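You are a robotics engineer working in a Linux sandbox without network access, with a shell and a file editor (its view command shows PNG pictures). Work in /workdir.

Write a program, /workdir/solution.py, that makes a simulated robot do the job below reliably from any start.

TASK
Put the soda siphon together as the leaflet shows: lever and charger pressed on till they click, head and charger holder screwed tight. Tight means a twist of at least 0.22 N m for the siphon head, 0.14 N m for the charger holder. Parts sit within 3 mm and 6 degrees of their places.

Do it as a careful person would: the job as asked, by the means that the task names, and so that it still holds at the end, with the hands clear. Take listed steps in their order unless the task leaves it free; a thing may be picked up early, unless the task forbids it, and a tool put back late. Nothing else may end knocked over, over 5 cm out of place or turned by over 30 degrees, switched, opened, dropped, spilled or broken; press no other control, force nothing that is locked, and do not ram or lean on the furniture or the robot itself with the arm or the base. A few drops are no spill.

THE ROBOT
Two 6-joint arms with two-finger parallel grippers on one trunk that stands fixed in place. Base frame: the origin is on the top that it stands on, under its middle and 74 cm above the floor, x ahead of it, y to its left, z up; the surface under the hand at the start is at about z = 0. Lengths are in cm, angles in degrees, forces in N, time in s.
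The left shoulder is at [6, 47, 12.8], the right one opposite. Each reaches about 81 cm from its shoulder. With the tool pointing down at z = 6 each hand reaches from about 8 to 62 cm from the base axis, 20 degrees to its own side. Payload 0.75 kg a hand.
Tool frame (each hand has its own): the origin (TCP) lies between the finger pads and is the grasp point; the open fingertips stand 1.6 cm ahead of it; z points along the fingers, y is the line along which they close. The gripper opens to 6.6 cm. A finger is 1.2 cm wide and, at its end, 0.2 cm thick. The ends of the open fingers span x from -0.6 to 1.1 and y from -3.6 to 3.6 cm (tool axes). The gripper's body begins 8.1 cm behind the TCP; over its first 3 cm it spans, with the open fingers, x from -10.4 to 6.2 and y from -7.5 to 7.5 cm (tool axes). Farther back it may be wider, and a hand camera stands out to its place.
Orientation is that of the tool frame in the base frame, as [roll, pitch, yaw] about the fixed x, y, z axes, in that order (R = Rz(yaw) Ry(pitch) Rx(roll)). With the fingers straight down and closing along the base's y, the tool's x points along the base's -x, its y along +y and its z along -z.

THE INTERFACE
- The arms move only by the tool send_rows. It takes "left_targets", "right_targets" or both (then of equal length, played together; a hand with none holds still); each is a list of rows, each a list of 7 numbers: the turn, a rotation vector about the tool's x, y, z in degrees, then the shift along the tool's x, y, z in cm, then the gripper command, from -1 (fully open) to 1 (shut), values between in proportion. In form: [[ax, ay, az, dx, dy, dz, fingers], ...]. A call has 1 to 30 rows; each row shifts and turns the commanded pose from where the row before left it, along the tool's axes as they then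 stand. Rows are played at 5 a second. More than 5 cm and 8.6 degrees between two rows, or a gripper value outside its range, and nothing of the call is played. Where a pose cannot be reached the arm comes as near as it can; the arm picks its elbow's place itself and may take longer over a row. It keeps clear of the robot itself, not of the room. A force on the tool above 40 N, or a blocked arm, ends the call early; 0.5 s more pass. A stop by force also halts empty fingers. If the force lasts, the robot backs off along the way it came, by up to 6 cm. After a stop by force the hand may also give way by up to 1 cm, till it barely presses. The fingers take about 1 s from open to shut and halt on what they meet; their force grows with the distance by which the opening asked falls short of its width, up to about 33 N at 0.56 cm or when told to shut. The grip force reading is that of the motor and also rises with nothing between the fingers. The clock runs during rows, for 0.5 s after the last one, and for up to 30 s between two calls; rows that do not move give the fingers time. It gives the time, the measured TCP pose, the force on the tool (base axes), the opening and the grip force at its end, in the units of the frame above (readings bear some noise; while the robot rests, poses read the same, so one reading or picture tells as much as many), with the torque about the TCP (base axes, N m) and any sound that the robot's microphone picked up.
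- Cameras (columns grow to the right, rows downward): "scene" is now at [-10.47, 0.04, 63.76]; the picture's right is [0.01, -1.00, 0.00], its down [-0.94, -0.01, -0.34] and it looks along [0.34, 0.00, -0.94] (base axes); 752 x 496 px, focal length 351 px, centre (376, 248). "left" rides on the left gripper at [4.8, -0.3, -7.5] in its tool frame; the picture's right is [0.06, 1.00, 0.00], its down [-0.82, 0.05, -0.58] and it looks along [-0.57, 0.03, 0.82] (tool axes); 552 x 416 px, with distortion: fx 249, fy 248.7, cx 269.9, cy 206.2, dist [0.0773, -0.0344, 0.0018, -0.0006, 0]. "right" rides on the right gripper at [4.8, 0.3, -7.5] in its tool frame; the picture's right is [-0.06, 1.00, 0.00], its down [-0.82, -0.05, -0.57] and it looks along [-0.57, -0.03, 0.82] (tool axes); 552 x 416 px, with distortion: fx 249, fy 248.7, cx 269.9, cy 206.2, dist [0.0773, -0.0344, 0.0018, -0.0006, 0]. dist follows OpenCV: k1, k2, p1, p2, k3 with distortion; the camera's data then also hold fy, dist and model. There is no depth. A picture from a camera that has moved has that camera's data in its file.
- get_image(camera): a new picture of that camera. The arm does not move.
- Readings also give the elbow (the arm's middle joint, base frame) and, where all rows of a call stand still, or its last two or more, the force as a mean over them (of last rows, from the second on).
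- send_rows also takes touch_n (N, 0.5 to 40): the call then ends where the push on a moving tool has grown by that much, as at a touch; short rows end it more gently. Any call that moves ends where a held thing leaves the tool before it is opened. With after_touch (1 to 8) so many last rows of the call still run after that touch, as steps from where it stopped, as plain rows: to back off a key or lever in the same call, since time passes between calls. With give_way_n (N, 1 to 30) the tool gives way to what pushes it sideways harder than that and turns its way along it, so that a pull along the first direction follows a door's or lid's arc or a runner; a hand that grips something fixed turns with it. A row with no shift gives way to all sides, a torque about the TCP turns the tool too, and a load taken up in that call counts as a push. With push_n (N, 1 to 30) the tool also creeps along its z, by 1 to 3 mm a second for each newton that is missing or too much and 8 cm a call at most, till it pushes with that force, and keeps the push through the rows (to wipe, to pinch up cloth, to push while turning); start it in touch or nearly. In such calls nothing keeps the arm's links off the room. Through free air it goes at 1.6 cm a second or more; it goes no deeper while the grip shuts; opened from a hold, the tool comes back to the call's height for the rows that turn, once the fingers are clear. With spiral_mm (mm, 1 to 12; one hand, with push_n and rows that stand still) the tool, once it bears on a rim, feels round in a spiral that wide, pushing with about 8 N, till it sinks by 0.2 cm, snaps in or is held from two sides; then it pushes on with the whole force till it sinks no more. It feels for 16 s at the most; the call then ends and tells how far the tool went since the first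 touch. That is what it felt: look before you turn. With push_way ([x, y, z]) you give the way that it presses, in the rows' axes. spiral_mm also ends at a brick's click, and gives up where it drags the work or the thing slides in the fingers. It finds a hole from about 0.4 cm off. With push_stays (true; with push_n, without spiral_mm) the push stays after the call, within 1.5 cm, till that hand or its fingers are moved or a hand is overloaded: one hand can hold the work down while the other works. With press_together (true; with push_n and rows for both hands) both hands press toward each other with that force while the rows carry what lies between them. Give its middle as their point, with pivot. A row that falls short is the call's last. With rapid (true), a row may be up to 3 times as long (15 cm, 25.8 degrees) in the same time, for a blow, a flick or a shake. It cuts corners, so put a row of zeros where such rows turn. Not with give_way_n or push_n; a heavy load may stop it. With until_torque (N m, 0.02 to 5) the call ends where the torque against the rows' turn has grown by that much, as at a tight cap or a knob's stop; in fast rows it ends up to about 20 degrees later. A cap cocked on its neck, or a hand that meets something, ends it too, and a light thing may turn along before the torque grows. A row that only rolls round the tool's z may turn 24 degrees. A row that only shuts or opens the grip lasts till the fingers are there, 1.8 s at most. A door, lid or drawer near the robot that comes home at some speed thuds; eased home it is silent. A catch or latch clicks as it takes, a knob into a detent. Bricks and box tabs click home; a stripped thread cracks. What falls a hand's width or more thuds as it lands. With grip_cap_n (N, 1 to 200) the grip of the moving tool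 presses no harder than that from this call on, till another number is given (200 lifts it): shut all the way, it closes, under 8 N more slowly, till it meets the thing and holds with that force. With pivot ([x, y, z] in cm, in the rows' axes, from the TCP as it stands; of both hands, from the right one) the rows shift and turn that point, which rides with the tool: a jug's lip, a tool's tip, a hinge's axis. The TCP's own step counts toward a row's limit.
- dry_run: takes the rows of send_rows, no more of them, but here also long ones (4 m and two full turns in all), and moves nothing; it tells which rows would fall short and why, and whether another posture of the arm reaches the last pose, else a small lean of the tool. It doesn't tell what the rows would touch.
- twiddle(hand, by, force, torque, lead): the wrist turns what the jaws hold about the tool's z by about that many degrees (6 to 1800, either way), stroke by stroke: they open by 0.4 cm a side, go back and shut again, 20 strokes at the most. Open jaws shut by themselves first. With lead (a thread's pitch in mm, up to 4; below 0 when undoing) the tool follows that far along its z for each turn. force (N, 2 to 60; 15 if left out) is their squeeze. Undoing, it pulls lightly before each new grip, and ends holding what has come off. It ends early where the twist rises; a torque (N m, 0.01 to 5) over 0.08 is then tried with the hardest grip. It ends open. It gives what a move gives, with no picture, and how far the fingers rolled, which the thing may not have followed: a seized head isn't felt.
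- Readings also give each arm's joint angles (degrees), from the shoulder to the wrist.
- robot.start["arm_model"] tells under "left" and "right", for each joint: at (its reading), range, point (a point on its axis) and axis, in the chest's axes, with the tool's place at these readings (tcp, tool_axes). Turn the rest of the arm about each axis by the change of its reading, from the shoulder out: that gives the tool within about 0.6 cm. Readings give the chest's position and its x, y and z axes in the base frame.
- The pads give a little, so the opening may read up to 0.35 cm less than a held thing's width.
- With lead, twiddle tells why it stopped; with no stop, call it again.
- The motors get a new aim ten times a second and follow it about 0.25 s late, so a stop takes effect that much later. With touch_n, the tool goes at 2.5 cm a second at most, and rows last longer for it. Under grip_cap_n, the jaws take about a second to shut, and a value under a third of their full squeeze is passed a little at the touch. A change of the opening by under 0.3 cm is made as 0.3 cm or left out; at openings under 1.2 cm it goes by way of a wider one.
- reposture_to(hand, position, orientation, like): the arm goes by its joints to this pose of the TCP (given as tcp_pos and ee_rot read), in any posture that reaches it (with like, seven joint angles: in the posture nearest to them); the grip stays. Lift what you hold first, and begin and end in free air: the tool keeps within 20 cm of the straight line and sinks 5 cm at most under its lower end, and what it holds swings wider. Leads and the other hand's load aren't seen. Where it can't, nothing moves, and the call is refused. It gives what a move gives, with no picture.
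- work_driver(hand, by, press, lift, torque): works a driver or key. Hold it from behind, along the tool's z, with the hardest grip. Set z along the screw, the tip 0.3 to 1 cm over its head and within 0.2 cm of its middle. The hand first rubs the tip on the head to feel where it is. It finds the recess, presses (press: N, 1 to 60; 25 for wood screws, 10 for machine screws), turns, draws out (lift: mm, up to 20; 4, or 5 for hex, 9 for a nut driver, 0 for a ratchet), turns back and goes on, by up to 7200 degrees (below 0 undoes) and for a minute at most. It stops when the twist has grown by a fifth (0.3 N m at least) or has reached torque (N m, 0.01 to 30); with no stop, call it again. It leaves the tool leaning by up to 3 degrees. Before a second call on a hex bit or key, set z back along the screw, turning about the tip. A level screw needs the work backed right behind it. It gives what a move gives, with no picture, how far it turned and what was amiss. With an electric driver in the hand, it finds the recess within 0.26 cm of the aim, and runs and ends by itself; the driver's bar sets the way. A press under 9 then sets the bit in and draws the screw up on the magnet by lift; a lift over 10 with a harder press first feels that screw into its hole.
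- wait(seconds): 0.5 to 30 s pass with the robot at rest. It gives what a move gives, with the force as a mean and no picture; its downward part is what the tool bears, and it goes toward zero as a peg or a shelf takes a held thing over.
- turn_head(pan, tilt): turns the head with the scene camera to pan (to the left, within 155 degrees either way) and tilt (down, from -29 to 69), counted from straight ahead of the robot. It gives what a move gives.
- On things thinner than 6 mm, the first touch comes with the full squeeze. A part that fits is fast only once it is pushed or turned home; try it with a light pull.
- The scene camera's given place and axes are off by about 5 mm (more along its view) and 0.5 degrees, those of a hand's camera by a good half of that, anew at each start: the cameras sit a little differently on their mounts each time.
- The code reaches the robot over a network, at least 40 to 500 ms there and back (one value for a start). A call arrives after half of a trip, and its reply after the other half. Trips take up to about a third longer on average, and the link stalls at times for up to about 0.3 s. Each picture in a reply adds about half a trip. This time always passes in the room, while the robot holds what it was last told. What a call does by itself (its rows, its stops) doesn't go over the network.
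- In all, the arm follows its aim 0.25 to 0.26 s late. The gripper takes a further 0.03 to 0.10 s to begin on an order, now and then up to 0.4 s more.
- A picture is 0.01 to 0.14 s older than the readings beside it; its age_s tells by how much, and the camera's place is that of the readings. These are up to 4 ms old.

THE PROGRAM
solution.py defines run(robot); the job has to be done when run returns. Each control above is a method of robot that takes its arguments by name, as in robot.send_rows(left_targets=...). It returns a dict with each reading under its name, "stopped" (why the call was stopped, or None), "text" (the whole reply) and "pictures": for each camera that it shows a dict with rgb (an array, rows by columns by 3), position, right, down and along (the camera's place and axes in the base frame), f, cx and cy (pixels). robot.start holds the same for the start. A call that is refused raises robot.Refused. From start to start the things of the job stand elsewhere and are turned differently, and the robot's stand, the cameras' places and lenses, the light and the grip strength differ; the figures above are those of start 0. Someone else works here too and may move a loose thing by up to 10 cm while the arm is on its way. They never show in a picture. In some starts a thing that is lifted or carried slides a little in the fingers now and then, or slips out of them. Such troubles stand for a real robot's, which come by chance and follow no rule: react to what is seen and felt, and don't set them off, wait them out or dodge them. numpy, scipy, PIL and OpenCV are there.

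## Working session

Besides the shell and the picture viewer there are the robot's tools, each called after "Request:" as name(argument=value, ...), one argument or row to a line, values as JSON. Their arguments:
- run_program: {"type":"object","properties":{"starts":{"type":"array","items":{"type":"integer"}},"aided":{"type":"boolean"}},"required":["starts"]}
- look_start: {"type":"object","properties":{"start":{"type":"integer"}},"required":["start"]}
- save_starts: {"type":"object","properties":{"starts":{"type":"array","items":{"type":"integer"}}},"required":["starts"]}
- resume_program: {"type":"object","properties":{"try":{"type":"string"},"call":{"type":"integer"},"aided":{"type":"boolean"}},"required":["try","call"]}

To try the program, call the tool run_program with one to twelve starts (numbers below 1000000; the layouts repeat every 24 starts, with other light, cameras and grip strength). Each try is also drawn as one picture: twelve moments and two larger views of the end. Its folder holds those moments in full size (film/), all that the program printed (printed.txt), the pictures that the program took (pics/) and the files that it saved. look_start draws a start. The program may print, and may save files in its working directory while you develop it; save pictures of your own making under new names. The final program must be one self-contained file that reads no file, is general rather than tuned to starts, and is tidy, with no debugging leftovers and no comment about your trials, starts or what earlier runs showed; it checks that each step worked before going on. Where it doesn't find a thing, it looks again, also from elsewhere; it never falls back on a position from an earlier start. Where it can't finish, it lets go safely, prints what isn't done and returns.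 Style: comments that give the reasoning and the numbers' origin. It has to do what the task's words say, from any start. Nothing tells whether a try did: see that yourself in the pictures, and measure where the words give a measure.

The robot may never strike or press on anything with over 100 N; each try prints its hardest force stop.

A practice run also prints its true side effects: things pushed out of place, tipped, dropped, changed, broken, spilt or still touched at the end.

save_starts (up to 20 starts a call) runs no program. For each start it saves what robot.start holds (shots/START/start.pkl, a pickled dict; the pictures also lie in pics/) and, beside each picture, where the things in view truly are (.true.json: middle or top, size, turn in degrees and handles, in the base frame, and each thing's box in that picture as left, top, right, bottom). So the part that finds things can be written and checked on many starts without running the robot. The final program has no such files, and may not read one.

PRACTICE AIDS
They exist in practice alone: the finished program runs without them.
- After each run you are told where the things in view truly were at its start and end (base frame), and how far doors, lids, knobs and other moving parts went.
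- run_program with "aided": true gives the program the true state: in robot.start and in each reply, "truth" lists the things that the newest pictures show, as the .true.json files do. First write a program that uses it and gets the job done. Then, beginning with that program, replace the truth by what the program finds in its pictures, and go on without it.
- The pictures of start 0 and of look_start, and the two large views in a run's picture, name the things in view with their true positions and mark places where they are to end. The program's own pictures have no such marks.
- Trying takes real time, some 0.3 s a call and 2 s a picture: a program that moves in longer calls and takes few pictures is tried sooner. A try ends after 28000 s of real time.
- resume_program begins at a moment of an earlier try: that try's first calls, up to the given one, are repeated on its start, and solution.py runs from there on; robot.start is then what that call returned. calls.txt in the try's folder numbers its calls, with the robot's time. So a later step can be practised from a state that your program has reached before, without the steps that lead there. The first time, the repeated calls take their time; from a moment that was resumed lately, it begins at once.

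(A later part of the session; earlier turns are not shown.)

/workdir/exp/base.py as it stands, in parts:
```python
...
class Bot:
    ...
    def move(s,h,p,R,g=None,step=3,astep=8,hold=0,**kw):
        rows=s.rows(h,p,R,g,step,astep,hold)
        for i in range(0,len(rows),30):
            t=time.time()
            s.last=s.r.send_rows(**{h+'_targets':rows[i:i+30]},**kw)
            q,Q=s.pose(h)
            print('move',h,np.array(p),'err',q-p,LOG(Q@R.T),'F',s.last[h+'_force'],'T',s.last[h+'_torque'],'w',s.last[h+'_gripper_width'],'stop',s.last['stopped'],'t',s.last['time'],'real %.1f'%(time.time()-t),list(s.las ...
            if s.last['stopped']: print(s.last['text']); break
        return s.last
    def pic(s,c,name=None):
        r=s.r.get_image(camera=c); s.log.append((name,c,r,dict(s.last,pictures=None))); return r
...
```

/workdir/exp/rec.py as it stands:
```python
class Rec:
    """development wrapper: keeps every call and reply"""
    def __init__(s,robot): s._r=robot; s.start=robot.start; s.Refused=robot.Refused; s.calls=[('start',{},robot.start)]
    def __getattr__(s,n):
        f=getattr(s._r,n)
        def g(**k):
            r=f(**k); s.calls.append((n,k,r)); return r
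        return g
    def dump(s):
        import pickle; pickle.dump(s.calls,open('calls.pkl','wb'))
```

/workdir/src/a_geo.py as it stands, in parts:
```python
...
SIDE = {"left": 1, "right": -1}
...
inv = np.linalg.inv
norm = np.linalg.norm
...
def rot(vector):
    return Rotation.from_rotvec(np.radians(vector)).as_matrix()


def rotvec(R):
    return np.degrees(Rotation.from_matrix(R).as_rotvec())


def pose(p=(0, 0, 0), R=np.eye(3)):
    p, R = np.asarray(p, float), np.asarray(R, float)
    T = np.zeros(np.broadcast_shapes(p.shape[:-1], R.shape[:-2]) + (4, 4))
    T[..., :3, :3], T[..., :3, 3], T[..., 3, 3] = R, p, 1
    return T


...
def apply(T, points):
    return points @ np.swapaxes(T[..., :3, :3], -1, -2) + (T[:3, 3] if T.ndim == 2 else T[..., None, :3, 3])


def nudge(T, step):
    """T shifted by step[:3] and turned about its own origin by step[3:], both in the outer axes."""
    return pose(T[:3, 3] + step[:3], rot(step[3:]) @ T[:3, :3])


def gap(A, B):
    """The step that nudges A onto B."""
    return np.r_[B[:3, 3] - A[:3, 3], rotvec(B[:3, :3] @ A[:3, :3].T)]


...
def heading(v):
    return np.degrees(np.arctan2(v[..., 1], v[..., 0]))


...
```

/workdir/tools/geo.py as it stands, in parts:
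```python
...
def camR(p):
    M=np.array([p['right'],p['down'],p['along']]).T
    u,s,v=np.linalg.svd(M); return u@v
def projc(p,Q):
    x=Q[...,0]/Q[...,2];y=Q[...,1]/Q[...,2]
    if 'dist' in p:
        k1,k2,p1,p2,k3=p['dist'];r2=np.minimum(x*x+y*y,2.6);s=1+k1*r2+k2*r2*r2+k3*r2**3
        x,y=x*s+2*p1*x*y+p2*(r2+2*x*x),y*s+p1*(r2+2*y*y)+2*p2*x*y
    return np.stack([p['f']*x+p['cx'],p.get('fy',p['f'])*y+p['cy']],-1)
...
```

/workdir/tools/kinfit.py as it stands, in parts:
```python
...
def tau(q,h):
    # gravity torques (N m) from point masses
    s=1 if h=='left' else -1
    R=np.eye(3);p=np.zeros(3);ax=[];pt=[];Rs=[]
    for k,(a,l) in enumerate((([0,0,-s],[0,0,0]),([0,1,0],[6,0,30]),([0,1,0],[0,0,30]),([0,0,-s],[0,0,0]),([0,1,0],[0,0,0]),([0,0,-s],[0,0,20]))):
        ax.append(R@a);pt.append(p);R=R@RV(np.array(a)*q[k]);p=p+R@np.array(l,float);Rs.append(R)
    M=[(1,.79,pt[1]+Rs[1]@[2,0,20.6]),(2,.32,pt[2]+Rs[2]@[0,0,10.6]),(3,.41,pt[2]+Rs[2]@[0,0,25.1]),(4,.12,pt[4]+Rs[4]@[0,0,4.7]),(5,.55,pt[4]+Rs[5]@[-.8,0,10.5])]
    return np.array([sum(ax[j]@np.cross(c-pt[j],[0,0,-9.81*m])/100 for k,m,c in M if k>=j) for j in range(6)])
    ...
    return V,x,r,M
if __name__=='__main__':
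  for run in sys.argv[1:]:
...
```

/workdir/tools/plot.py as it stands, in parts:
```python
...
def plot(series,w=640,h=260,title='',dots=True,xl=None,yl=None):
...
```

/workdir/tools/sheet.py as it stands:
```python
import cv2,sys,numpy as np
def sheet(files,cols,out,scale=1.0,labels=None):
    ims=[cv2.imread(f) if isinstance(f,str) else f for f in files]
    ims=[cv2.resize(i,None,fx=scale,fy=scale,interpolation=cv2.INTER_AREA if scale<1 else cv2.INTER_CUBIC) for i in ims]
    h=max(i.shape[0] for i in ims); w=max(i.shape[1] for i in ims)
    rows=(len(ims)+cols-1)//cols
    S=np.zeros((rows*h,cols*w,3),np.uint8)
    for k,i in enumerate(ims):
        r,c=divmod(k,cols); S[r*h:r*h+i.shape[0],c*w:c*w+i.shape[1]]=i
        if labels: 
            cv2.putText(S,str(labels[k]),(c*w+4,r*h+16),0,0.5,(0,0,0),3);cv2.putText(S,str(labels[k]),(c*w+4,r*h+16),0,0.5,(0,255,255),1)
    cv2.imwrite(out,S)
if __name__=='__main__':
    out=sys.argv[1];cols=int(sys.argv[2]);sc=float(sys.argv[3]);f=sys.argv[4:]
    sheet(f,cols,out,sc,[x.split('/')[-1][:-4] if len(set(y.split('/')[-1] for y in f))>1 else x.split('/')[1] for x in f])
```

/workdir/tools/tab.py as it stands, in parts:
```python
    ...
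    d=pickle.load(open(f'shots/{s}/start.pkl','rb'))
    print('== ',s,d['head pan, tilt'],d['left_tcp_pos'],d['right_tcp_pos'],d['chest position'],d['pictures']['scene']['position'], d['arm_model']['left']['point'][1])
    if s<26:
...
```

```bash
cd /workdir; cat > src/c_kin.py <<'E'


# ---------------------------------------------------------------- kinematics
# The chain and the joints' ranges are those of robot.start["arm_model"], without its dummy third joint.

LOW = np.array([-175, -104, 2, -175, -105, -175.0])
HIGH = np.array([175, 70, 178, 175, 126, 175.0])
AXES = np.array([-Z, Y, Y, -Z, Y, -Z])                 # of the left arm; the right one mirrors those along z
LINKS = np.array([(0, 0, 0), (6, 0, 30), (0, 0, 30), (0, 0, 0), (0, 0, 0), (0, 0, 20.0)])
MASSES = ((1, 0.79, (2, 0, 20.6)), (2, 0.32, (0, 0, 10.6)), (2, 0.41, (0, 0, 25.1)),
          (4, 0.12, (0, 0, 4.7)), (5, 0.55, (-0.8, 0, 10.5)))  # link, kg, place: typical of an arm of this size
DOWN = np.diag([-1.0, 1, -1])


def shoulder(hand):
    return np.array([6, 47 * SIDE[hand], 12.8])


def joint_axes(hand):
    return AXES * (1, 1, SIDE[hand])


def spin(axis, angle):
    """Rotation matrices about one unit axis, for an array of angles."""
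    K = np.cross(np.eye(3), axis)
    a = np.radians(angle)[..., None, None]
    return np.eye(3) + np.sin(a) * K + (1 - np.cos(a)) * (K @ K)


def chain(q, hand):
    """Poses of the six links, each at its joint, and of the tool, for joint angles q (..., 6)."""
    R, p, out = np.eye(3), shoulder(hand), []
    for k, axis in enumerate(joint_axes(hand)):
        R = R @ spin(axis, q[..., k])
        out.append(pose(p, R))
        p = p + R @ LINKS[k]
    return np.stack(out + [pose(p, R)], -3)


def forward(q, hand):
    return chain(q, hand)[..., 6, :, :]


def lever_arms(q, hand):
    """The joints' axes, and the places of the links, in the base frame."""
    links = chain(q, hand)
    return np.einsum("...kij,kj->...ki", links[..., :6, :3, :3], joint_axes(hand)), links


def jacobian(q, hand):
    """Shift (cm) and turn (degrees) of the tool for one degree of each joint."""
    axes, links = lever_arms(q, hand)
    return np.c_[np.radians(np.cross(axes, links[6, :3, 3] - links[:6, :3, 3])), axes].T


def gravity(q, hand):
    """The torque (N m) that the arm's own weight puts on each joint."""
    axes, links = lever_arms(q, hand)
    torque = np.zeros(q.shape)
    for k, mass, place in MASSES:
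        arm = (links[..., k, :3, :] @ np.r_[place, 1])[..., None, :] - links[..., :k + 1, :3, 3]
        torque[..., :k + 1] += (axes[..., :k + 1, :] * np.cross(arm, -0.0981 * mass * Z)).sum(-1)
    return torque


def backward(T, hand, bend):
    """Joint angles for tool poses T, elbow up; bend (+1 or -1) is the sign of the wrist's pitch. NaN: too far."""
    s, R = SIDE[hand], T[..., :3, :3]
    wrist = T[..., :3, 3] - LINKS[5, 2] * R[..., 2] - shoulder(hand)
    upper, fore, kink = norm(LINKS[1]), LINKS[2, 2], np.arctan2(LINKS[1, 0], LINKS[1, 2])
    cos = ((wrist ** 2).sum(-1) - upper ** 2 - fore ** 2) / (2 * upper * fore)
    fold = np.arccos(np.where(abs(cos) < 1, cos, np.nan))
    lean = (np.arctan2(norm(wrist[..., :2], axis=-1), wrist[..., 2])
            - np.arctan2(fore * np.sin(fold), upper + fore * np.cos(fold)))
    q2, q3 = np.degrees(lean - kink), np.degrees(fold + kink)
    W = np.swapaxes(spin(Z, heading(wrist)) @ spin(Y, q2 + q3), -1, -2) @ R
    q4 = np.degrees(np.arctan2(bend * W[..., 1, 2], bend * W[..., 0, 2]))
    q5 = bend * np.degrees(np.arccos(np.clip(W[..., 2, 2], -1, 1)))
    q6 = np.degrees(np.arctan2(bend * W[..., 2, 1], -bend * W[..., 2, 0]))
    return np.stack([-s * heading(wrist), q2, q3, -s * q4, q5, -s * q6], -1)


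def refine(q, T, hand):
    """Joint angles near q (read to 0.1 degree) that agree with the finer reading T of the tool's pose."""
    weight = np.r_[[100] * 3, [20] * 3]
    A = np.r_[weight[:, None] * jacobian(q, hand), 25 * np.eye(6)]
    return q + np.linalg.lstsq(A, np.r_[weight * gap(forward(q, hand), T), np.zeros(6)], rcond=None)[0]


def aimed(azimuth, tilt, roll=0):
    """Tool axes: straight down, then tilted toward the azimuth with the camera underneath, then rolled."""
    azimuth, tilt, roll = np.broadcast_arrays(azimuth, tilt, roll)
    return spin(Z, azimuth) @ spin(Y, -tilt) @ DOWN @ spin(Z, roll)
E
cat > exp/arm0.py <<'E'


class Arm:
    def __init__(self, robot, hand):
        self.robot, self.hand, self.opening = robot, hand, 6.6
        self.read(robot.start)
        self.slack = np.zeros(6)
        self.aim = self.q + self.lag(self.q, self.slack)
        self.log=[]

    def read(self, reply):
        self.reply = reply
        T = pose(reply[self.hand + "_tcp_pos"], Rotation.from_euler("xyz", reply[self.hand + "_ee_rot"], degrees=True).as_matrix())
        self.q = refine(np.delete(reply[self.hand + "_joint angles"], 2), T, self.hand)

    def lag(self, q, slack):
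        load = gravity(q, self.hand)
        sag = (0, -0.33, 0, 0, -0.05, 0) - load * (0, 0.165, 0.1, 0.3, 0.15, 0)
        return sag + slack * ((0.14, 0.6, 0.45, 0.15, 0.2, 0.2) + abs(load) * (0, 0.09, 0, 0, 0, 0))

    def rows(self, aims):
        out = []
        for a, b in zip([self.aim] + aims, aims):
            n = 1
            while True:
                T = forward(np.linspace(a, b, n + 1), self.hand)
                steps = inv(T[:-1]) @ T[1:]
                rows = np.c_[rotvec(steps[:, :3, :3]), steps[:, :3, 3], np.full(n, 1 - self.opening / 3.3)]
                if norm(rows[:, :3], axis=1).max() < 8.5 and norm(rows[:, 3:6], axis=1).max() < 4.9: break
                n += 1
            out += rows.tolist()
        return out

    def follow(self, path, gain=0.0, **options):
        aims, last = [], self.q
        q0=self.q
        for q in path:
            self.slack = np.clip(self.slack + (q - last) / 0.08, -1, 1)
            aims.append(q + self.lag(q, self.slack)); last = q
        rows = self.rows(aims)
        for k in range(0, len(rows), 30):
            self.read(self.robot.send_rows(**{self.hand + "_targets": rows[k:k + 30]}, **options))
        self.aim = aims[-1]
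        self.log.append((q0,path[-1],self.q,self.aim,self.slack,len(rows),self.reply['stopped']))
        self.aim = self.aim - gain * (path[-1] - self.q)

    def go(self, q, **k):
        T = forward(np.linspace(self.q, q, 20), self.hand);s=inv(T[:-1])@T[1:]
        n = int(max(1, norm(s[:, :3, 3],axis=1).sum() / 3.5+1, norm(rotvec(s[:, :3, :3]),axis=1).sum() / 7.5+1))
        self.follow(np.linspace(self.q, q, n + 1)[1:], **k)

    def to(self, p, R, bend=1, **k):
        q=backward(pose(p, R), self.hand, bend); assert np.isfinite(q).all(); self.go(q, **k); return q
    def sync(self):
        T=forward(self.q,self.hand)
        self.read(self.robot.reposture_to(hand=self.hand,position=list(T[:3,3]),orientation=list(Rotation.from_matrix(T[:3,:3]).as_euler('xyz',degrees=True))))
        self.aim=backward(T,self.hand,1);self.slack*=0
E
cat src/a_geo.py src/c_kin.py exp/rec.py exp/arm0.py > solution.py; cat >> solution.py <<'E'
import pickle
np.set_printoptions(precision=2,suppress=True,linewidth=200)
def run(robot):
    robot=Rec(robot);L=Arm(robot,'left');R=Arm(robot,'right');pics=[]
    try: job(robot,L,R,pics)
    finally: robot.dump();pickle.dump((L.log,R.log,pics),open('log.pkl','wb'))
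def job(robot,L,R,pics):
    def shot(tag,c): pics.append((tag,c,robot.get_image(camera=c)['pictures'][c],L.q,R.q,L.reply))
    L.sync();R.sync()
    L.to([15,25,30],aimed(-90,0));R.to([15,-25,30],aimed(90,0))
    for w in(6.6,5,3.5,2,.7,0):
        L.opening=R.opening=w
        for a in(L,R): a.follow([a.q]*4);shot(f'w{w}',a.hand)
    L.opening=R.opening=6.6
    L.to([17,10,25],aimed(-90,35))
    for roll in(0,90,-90,-170):
        R.to([17,-6,19],aimed(90,0,roll));shot('g','left')
    R.to([17,-10,19],aimed(90,0,-90));R.to([17,-10,24],aimed(90,0,-90));L.to([17,14,26],aimed(-90,50));shot('g','left');shot('s','scene')
    R.to([17,-25,30],aimed(90,0))
    # the mast and the arms' bases
    L.to([4,20,20],aimed(-100,30));shot('m','left');L.to([-2,22,20],aimed(-85,45));shot('m','left');L.to([5,25,30],aimed(-100,30))
    L.to([28,40,30],aimed(0,0));shot('b','left');
    rng=np.random.default_rng(1)
    for k in range(14):
        while 1:
            p=np.array([rng.uniform(10,26),rng.uniform(-32,8),rng.uniform(19,30)]);az=heading(p-shoulder('right'))+rng.uniform(-30,30);t=rng.choice([0,0,25,90]);b=-1 if t==90 else 1
            q=backward(pose(p,aimed(az,t,rng.uniform(-60,60)*(t<80))),'right',b)
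            if np.isfinite(q).all() and (q>LOW+8).all() and (q<HIGH-8).all() and abs(q[4])>22 and abs(q[3])<60 and q[2]>30 and q[2]<160: break
        if q[4]*R.q[4]<0:
            a=R.q+(q-R.q)*(abs(R.q[4])-15)/abs(q[4]-R.q[4]);c=R.q+(q-R.q)*(abs(R.q[4])+15)/abs(q[4]-R.q[4]);a[3]=c[3]=(a[3]+c[3])/2;a[5]=c[5];R.go(a);R.go(c)
        R.go(q);T=forward(q,'right')
        for dz in(1.5,0,0,0):
            Tt=nudge(T,[0,0,dz,0,0,0]);R.go(backward(Tt,'right',b));print(k,t,dz,gap(Tt,forward(R.q,'right'))*[10,10,10,1,1,1],R.reply['stopped']) if k>10 else 0
E
```

```text
(no output)
```

Request:
run_program(
  starts=[3],
)

```text
start 3: the program ran to its end; ended at 173 s after 122 calls; force stops 0; side effects: none; picture: runs/010_start3/film.png
truly, at the start (base frame, cm): soda siphon bottle middle [32.3, 24.8, 7.7], turned -67.0 degrees; neck tube middle [0.7, 23.1, 2.4], turned -118.0 degrees; dip tube middle [18.6, 24.6, 8.2], turned -108.0 degrees; gasket middle [3.1, -7.2, 0.4], turned -175.0 degrees; siphon head middle [24.2, -15.8, 2.8], turned -14.0 degrees; siphon lever middle [17.5, -28.5, 0.9], turned 33.0 degrees; soda charger middle [12.5, 7.4, 0.9], turned 38.0 degrees; charger holder middle [19.3, -5.6, 1.4], turned 156.0 degrees; drying block middle [18.6, 24.6, 1.5], turned -108.0 degrees
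truly, at the end (base frame, cm): soda siphon bottle middle [32.3, 24.8, 7.7], turned -67.0 degrees; neck tube middle [0.7, 23.1, 2.4], turned -118.0 degrees; dip tube middle [18.6, 24.6, 8.2], turned -108.0 degrees; gasket middle [3.1, -7.2, 0.4], turned -175.0 degrees; siphon head middle [24.2, -15.8, 2.8], turned -14.0 degrees; siphon lever middle [17.5, -28.5, 0.9], turned 33.0 degrees; soda charger middle [12.5, 7.4, 0.9], turned 38.0 degrees; charger holder middle [19.3, -5.6, 1.4], turned 156.0 degrees; leaflet middle [42.6, -6.0, 13.3], turned -90.0 degrees; drying block middle [18.6, 24.6, 1.5], turned -108.0 degrees
11 25 1.5 [ 0.26 -1.18  2.02 -0.21  0.07 -0.12] None
11 25 0 [ 1.35 -0.8   2.94  0.15 -0.02  0.06] None
11 25 0 [ 1.22 -0.29  1.67  0.07 -0.06 -0.17] None
11 25 0 [ 1.23 -0.21  1.33  0.02 -0.05 -0.12] None
12 0 1.5 [ 1.03 -1.05 -0.73 -0.29 -0.02 -0.3 ] None
12 0 0 [ 0.71 -1.23  2.04 -0.11 -0.06 -0.07] None
12 0 0 [ 1.2  -0.99  1.32 -0.01 -0.11 -0.11] None
12 0 0 [ 0.73 -0.71  0.55 -0.12 -0.08 -0.05] None
13 0 1.5 [ 3.33  0.08  0.76 -0.14  0.07 -0.52] None
13 0 0 [ 2.46  0.78  0.96 -0.27  0.19 -0.21] None
13 0 0 [ 1.62  0.45  0.83 -0.2  -0.11 -0.07] None
13 0 0 [ 1.38  0.05  1.15 -0.15 -0.13 -0.06] None
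```

```bash
cd /workdir; cat > tools/lag2.py <<'E'
import sys,pickle
exec(open('src/a_geo.py').read());exec(open('src/c_kin.py').read())
sys.path.insert(0,'tools')
from plot import plot
from sheet import sheet
np.set_printoptions(precision=2,suppress=True,linewidth=200)
L,R,pics=pickle.load(open('runs/010_start3/log.pkl','rb'));ims=[]
for j in range(6):
    S=[]
    for kind in range(4):
        D=[(gravity(x[2],'right')[j] if j in(1,2,3,4) else x[2][j],(x[3]-x[2])[j]) for x in R[7:] if [x[4][j]>.9 and x[5]>1,x[4][j]<-.9 and x[5]>1,x[4][j]>.9 and x[5]==1 and (x[1]-x[0])[j]>.3,x[4][j]<-.9 and x[5]==1 and (x[1]-x[0])[j]<-.3][kind]]
        if D: S.append((*np.array(D).T,0))
    ims.append(plot(S,500,300,f'j{j+1} lag vs tau'))
sheet(ims,3,'view/a.png')
for x in R[-56:-32]: print(x[5],'move',x[1]-x[0],'err',x[2]-x[1])
ims=[(255*(p[2]['rgb'][...,::-1]/255)**.55).astype(np.uint8) for p in pics]
sheet([ims[i] for i in (1,5,7,11,12,13,14,15,16,18,19,20)],4,'view/b.png',.9)
E
python3 tools/lag2.py | tr -s ' '
```

```text
1 move [ 0.28 0.21 0.05 0.08 -0.11 0.12] err [-0.2 -0.18 -0.03 -0.09 0.15 -0.03]
10 move [ 21.62 42.28 -52.88 -11.35 -11.61 83.86] err [-0.3 0.47 -0.66 -0.17 0.38 -0.36]
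1 move [ 0.3 0.22 -3.35 0.31 2.87 -0.31] err [-0.18 0.88 -1.32 0.01 0.57 0.12]
1 move [ 0.18 -1.58 5.33 -0.15 -3.82 0.55] err [-0.14 0.65 -1.15 -0.05 0.5 -0.11]
1 move [ 0.14 -0.65 1.15 0.05 -0.5 0.11] err [-0.08 0.26 -0.61 -0.06 0.34 0.05]
1 move [ 0.08 -0.26 0.61 0.06 -0.34 -0.05] err [-0.06 0.22 -0.55 -0.08 0.32 0.06]
6 move [-13.29 -22.68 23.19 -2.47 0.99 -12.95] err [-0.46 0.3 -0.66 0.02 0.1 -0.13]
1 move [ 0.46 0.22 -2.87 0.12 2.83 -0.61] err [-0.46 0.27 -0.61 0.16 0.58 -0.5 ]
1 move [ 0.46 -0.79 4.15 -0.3 -3.51 1.24] err [-0.4 0.3 -0.65 0.19 0.41 -0.35]
1 move [ 0.4 -0.3 0.65 -0.19 -0.41 0.35] err [-0.4 0.16 -0.44 0.2 0.31 -0.35]
1 move [ 0.4 -0.16 0.44 -0.2 -0.31 0.35] err [-0.41 0.13 -0.37 0.19 0.29 -0.35]
10 move [ 8.19 -6.02 8.49 16.92 -6.54 -65.38] err [-0.25 -0.29 0.23 -0.2 -0.03 -0.12]
1 move [ 0.25 0.67 -3.54 0.15 2.95 0.29] err [-0.13 -0.07 0.17 0.05 0.1 -0.1 ]
1 move [ 0.13 -0.31 3.15 0. -3.03 -0.07] err [-0.14 0.31 -0.47 0.07 0.37 -0.02]
1 move [ 0.14 -0.31 0.47 -0.07 -0.37 0.02] err [-0.14 0.22 -0.3 0.09 0.24 -0.02]
1 move [ 0.14 -0.22 0.3 -0.09 -0.24 0.02] err [-0.11 0.2 -0.27 0.04 0.25 -0. ]
11 move [-17.68 12.9 -11.93 -3.16 23.65 59.33] err [-0.33 -0.21 0.04 -0.2 0.25 -0.27]
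1 move [ 0.33 0.57 -3.41 0.2 2.76 0.27] err [-0.41 -0.26 0.26 -0.04 -0.1 -0.06]
1 move [ 0.41 -0.11 3.11 0.04 -2.91 0.06] err [-0.4 0.12 -0.02 -0.04 0.04 -0.09]
1 move [ 0.4 -0.12 0.02 0.04 -0.04 0.09] err [-0.42 0.12 0.11 0.18 0.04 -0.09]
1 move [ 0.42 -0.12 -0.11 -0.18 -0.04 0.09] err [-0.3 0.08 -0.23 -0.22 0.2 -0.06]
12 move [ 8.73 20.46 -23.55 0.22 3.06 -78.3 ] err [-0.44 -0.54 0.9 0.11 -0.3 0.01]
1 move [ 0.44 1.3 -5.08 -0.11 3.71 -0.01] err [-0.33 -0.51 1.05 -0.12 -0.65 -0.2 ]
1 move [ 0.33 -0.26 3.13 0.12 -2.77 0.2 ] err [-0.2 0.29 -0.91 -0.08 0.57 -0.19]
```

View /workdir/view/a.png

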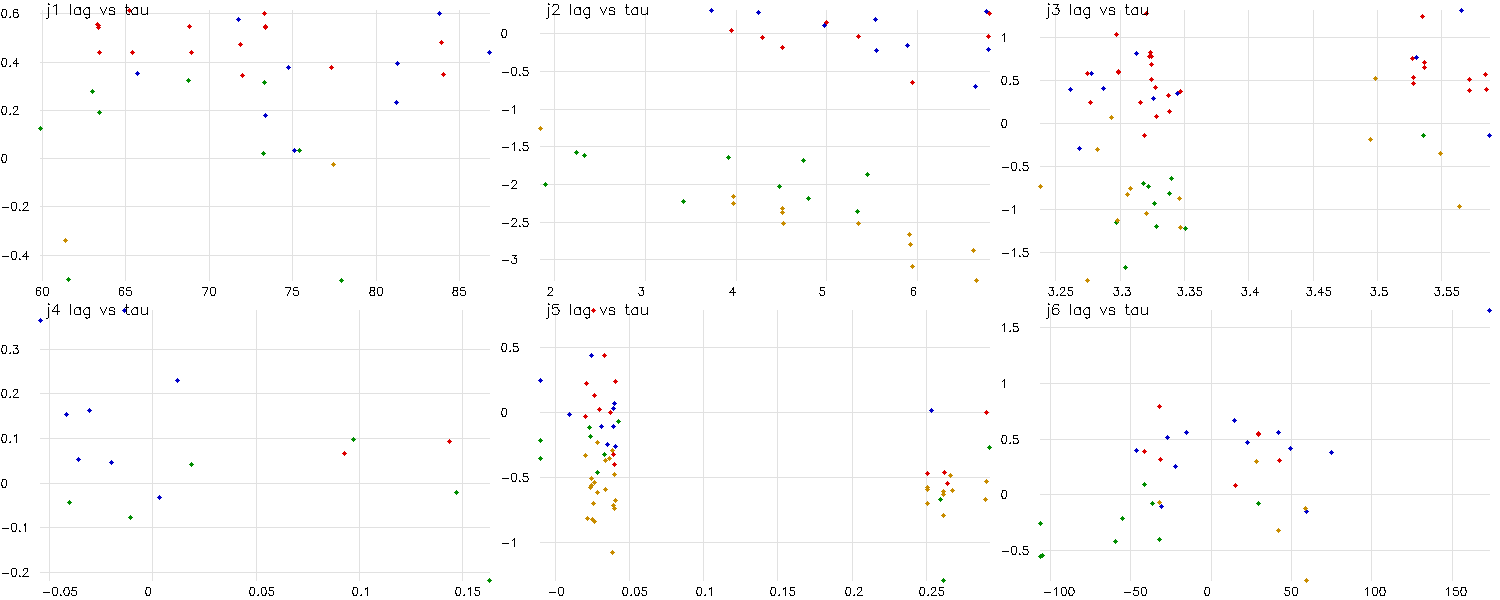

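View /workdir/view/b.png

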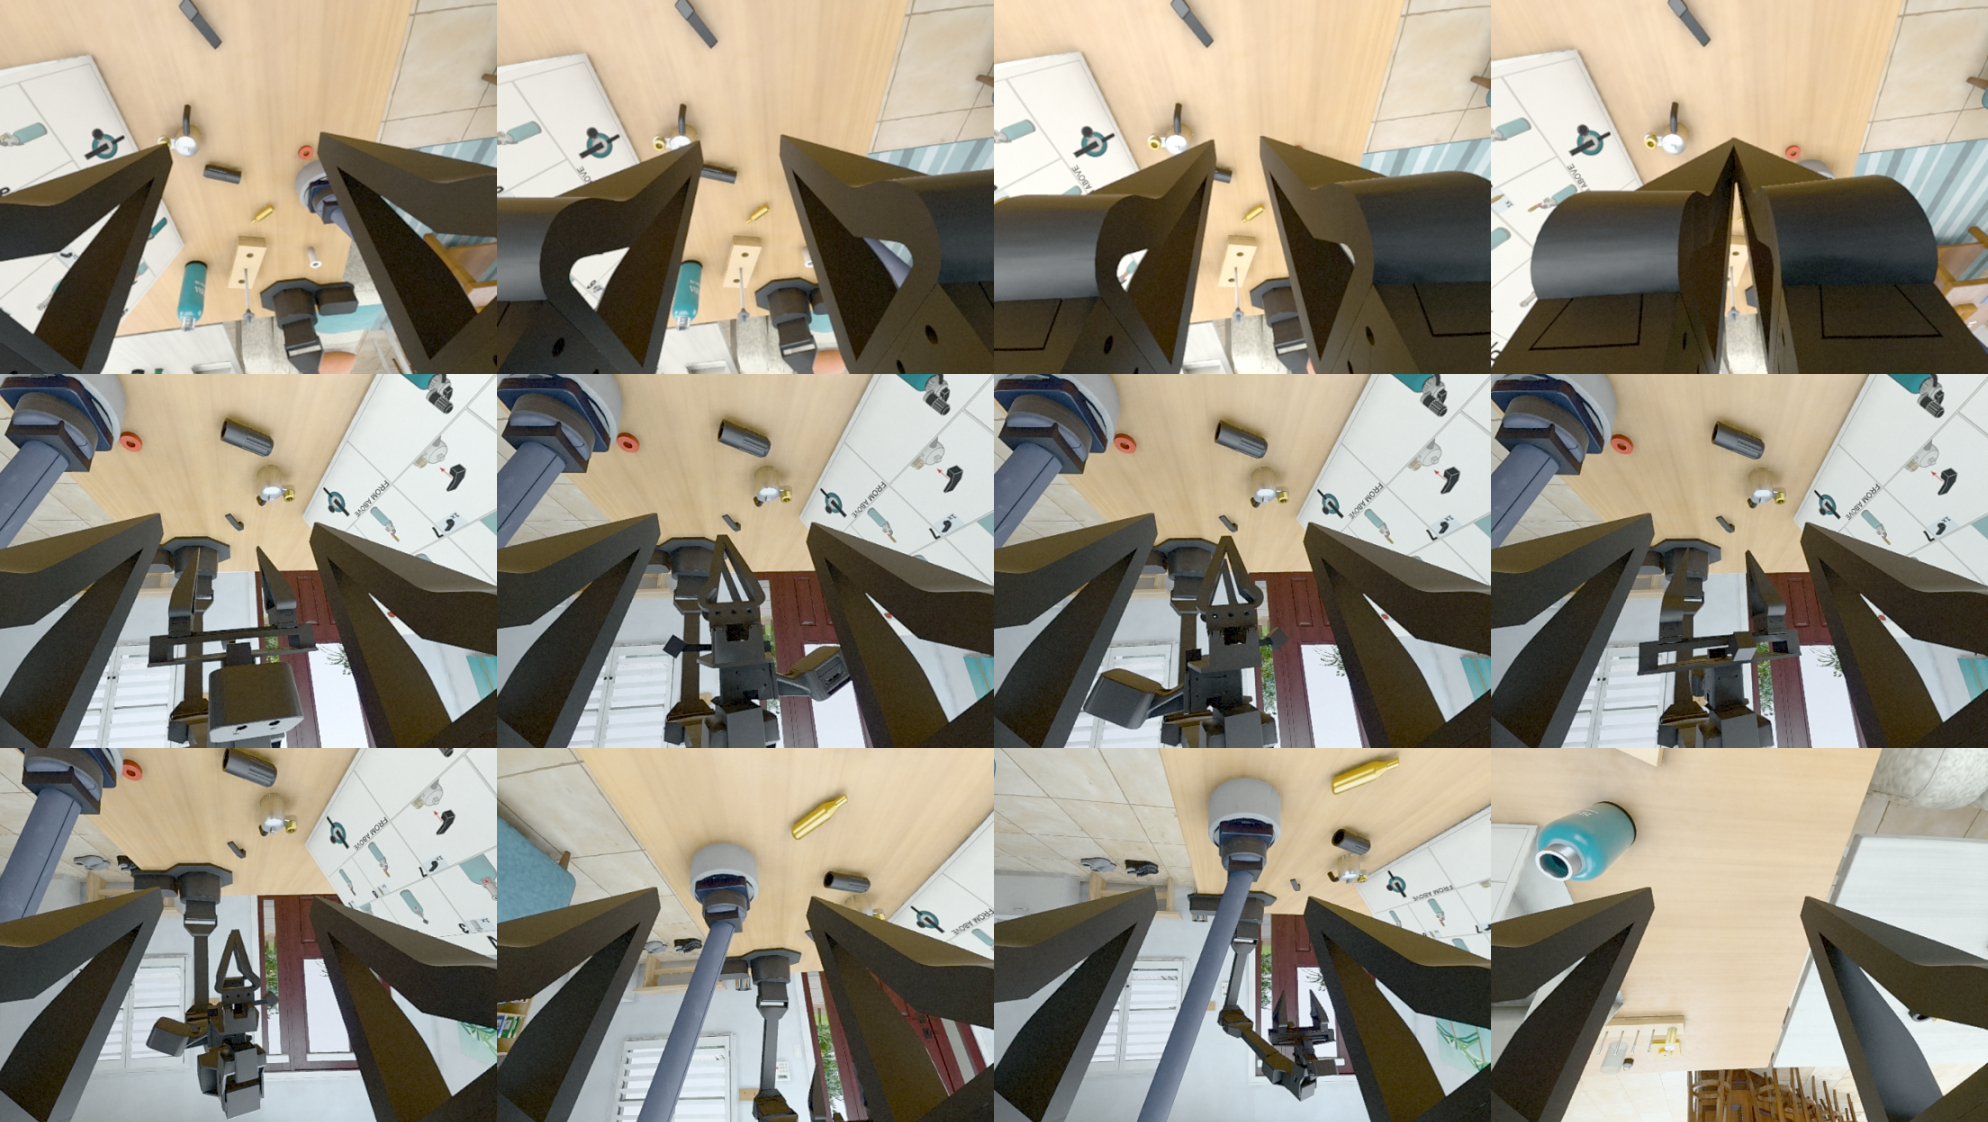

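```bash
cd /workdir; cat > tools/grip.py <<'E'
import sys,pickle
exec(open('src/a_geo.py').read());exec(open('src/c_kin.py').read())
sys.path.insert(0,'tools')
from geo import projc,camR
from sheet import sheet
from kinfit import tau
np.set_printoptions(precision=2,suppress=True,linewidth=200)
L,R,pics=pickle.load(open('runs/010_start3/log.pkl','rb'))
XC={'left':np.array([1.24,-.19,1.03,-4.37,-1.4,.66,.19,-.45,-.02,.22,.14,.05,.11,-.1,-.77,-.83,0]),'right':np.array([-1.07,.03,.31,3.36,-1.16,3.6,-.11,.09,.03,0,-.11,-.22,.02,-.04,-.86,-.84,0])}
def links(q,h): y=XC[h];return chain(q+y[:6]+np.r_[0,y[12:17]]*tau(q,h),h)
def mount(h):
    p=[x for x in pics if x[1]==h][0];q=p[3] if h=='left' else p[4];M=inv(forward(q,h))@pose(p[2]['position'],camR(p[2]));y=XC[h]
    return pose(M[:3,3]+y[9:12],rot(y[6:9])@M[:3,:3])
def rect(pic,C,T,u,v,lu,lv,s=40):
    """resample the picture onto a plane of frame T"""
    a,b=np.meshgrid(np.arange(lu[0],lu[1],1/s),np.arange(lv[0],lv[1],1/s));Pp=a[...,None]*u+b[...,None]*v
    Q=apply(inv(C)@T,Pp.reshape(-1,3));uv=projc(pic,Q).reshape(*a.shape,2).astype(np.float32)
    im=cv2.remap(pic['rgb'][...,::-1].copy(),uv[...,0],uv[...,1],cv2.INTER_CUBIC);im=(255*(im/255)**.5).astype(np.uint8)
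    st=2 if s>15 else 5
    for k in range(int(np.ceil(lu[0]/st))*st,int(lu[1])+1,st):
        x=int((k-lu[0])*s);im[::3,min(x,im.shape[1]-1)]=(0,255,0);cv2.putText(im,str(k),(x+2,12),0,.45,(0,0,255))
    for k in range(int(np.ceil(lv[0]/st))*st,int(lv[1])+1,st):
        y=int((k-lv[0])*s);im[min(y,im.shape[0]-1),::3]=(0,255,0);cv2.putText(im,str(k),(2,y-2),0,.45,(0,0,255))
    return im
if __name__=='__main__':
    ims=[]
    def cam(i): return links(pics[i][3],'left')[6]@mount('left')
    def tool(i): return links(pics[i][4],'right')[6]
    ims.append(rect(pics[14][2],cam(14),tool(14),X,Z,(-13,8),(-22,3),26))
    ims.append(rect(pics[15][2],cam(15),tool(15),Y,Z,(-10,10),(-22,3),26))
    ims.append(rect(pics[16][2],cam(16),tool(16),X,Z,(-13,8),(-24,3),24))
    for i,h in((0,'left'),(1,'right')):
        w=pics[i][5][h+'_gripper_width']
        for sg in(1,-1)[:2-i]: ims.append(rect(pics[i][2],mount(h),pose([0,sg*3.3,0]),X,Z,(-4,4),(-7,3),62))
    sheet(ims,3,'view/a.png');print(mount('left'),mount('right'))
    ims=[rect(pics[19][2],cam(19),pose([-.3,.7,0]),X,-Z,(-25,15),(-45,3),12),rect(pics[18][2],cam(18),pose([-.3,.7,0]),X,-Z,(-25,15),(-45,3),12)]
    p=pics[17][2]
    for z in(0,2):ims.append(rect(p,pose(p['position'],camR(p)),pose([0,0,z]),-Y,-X,(25,62),(-22,20),13))
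    sheet(ims,4,'view/b.png')
E
python3 tools/grip.py
```

```text
[[ 0.06 -0.81 -0.58  4.95]
 [ 1.    0.05  0.03 -0.02]
 [ 0.   -0.58  0.81 -7.43]
 [ 0.    0.    0.    1.  ]] [[-0.06 -0.82 -0.57  4.83]
 [ 1.   -0.05 -0.03  0.2 ]
 [-0.   -0.58  0.82 -7.71]
 [ 0.    0.    0.    1.  ]]
```

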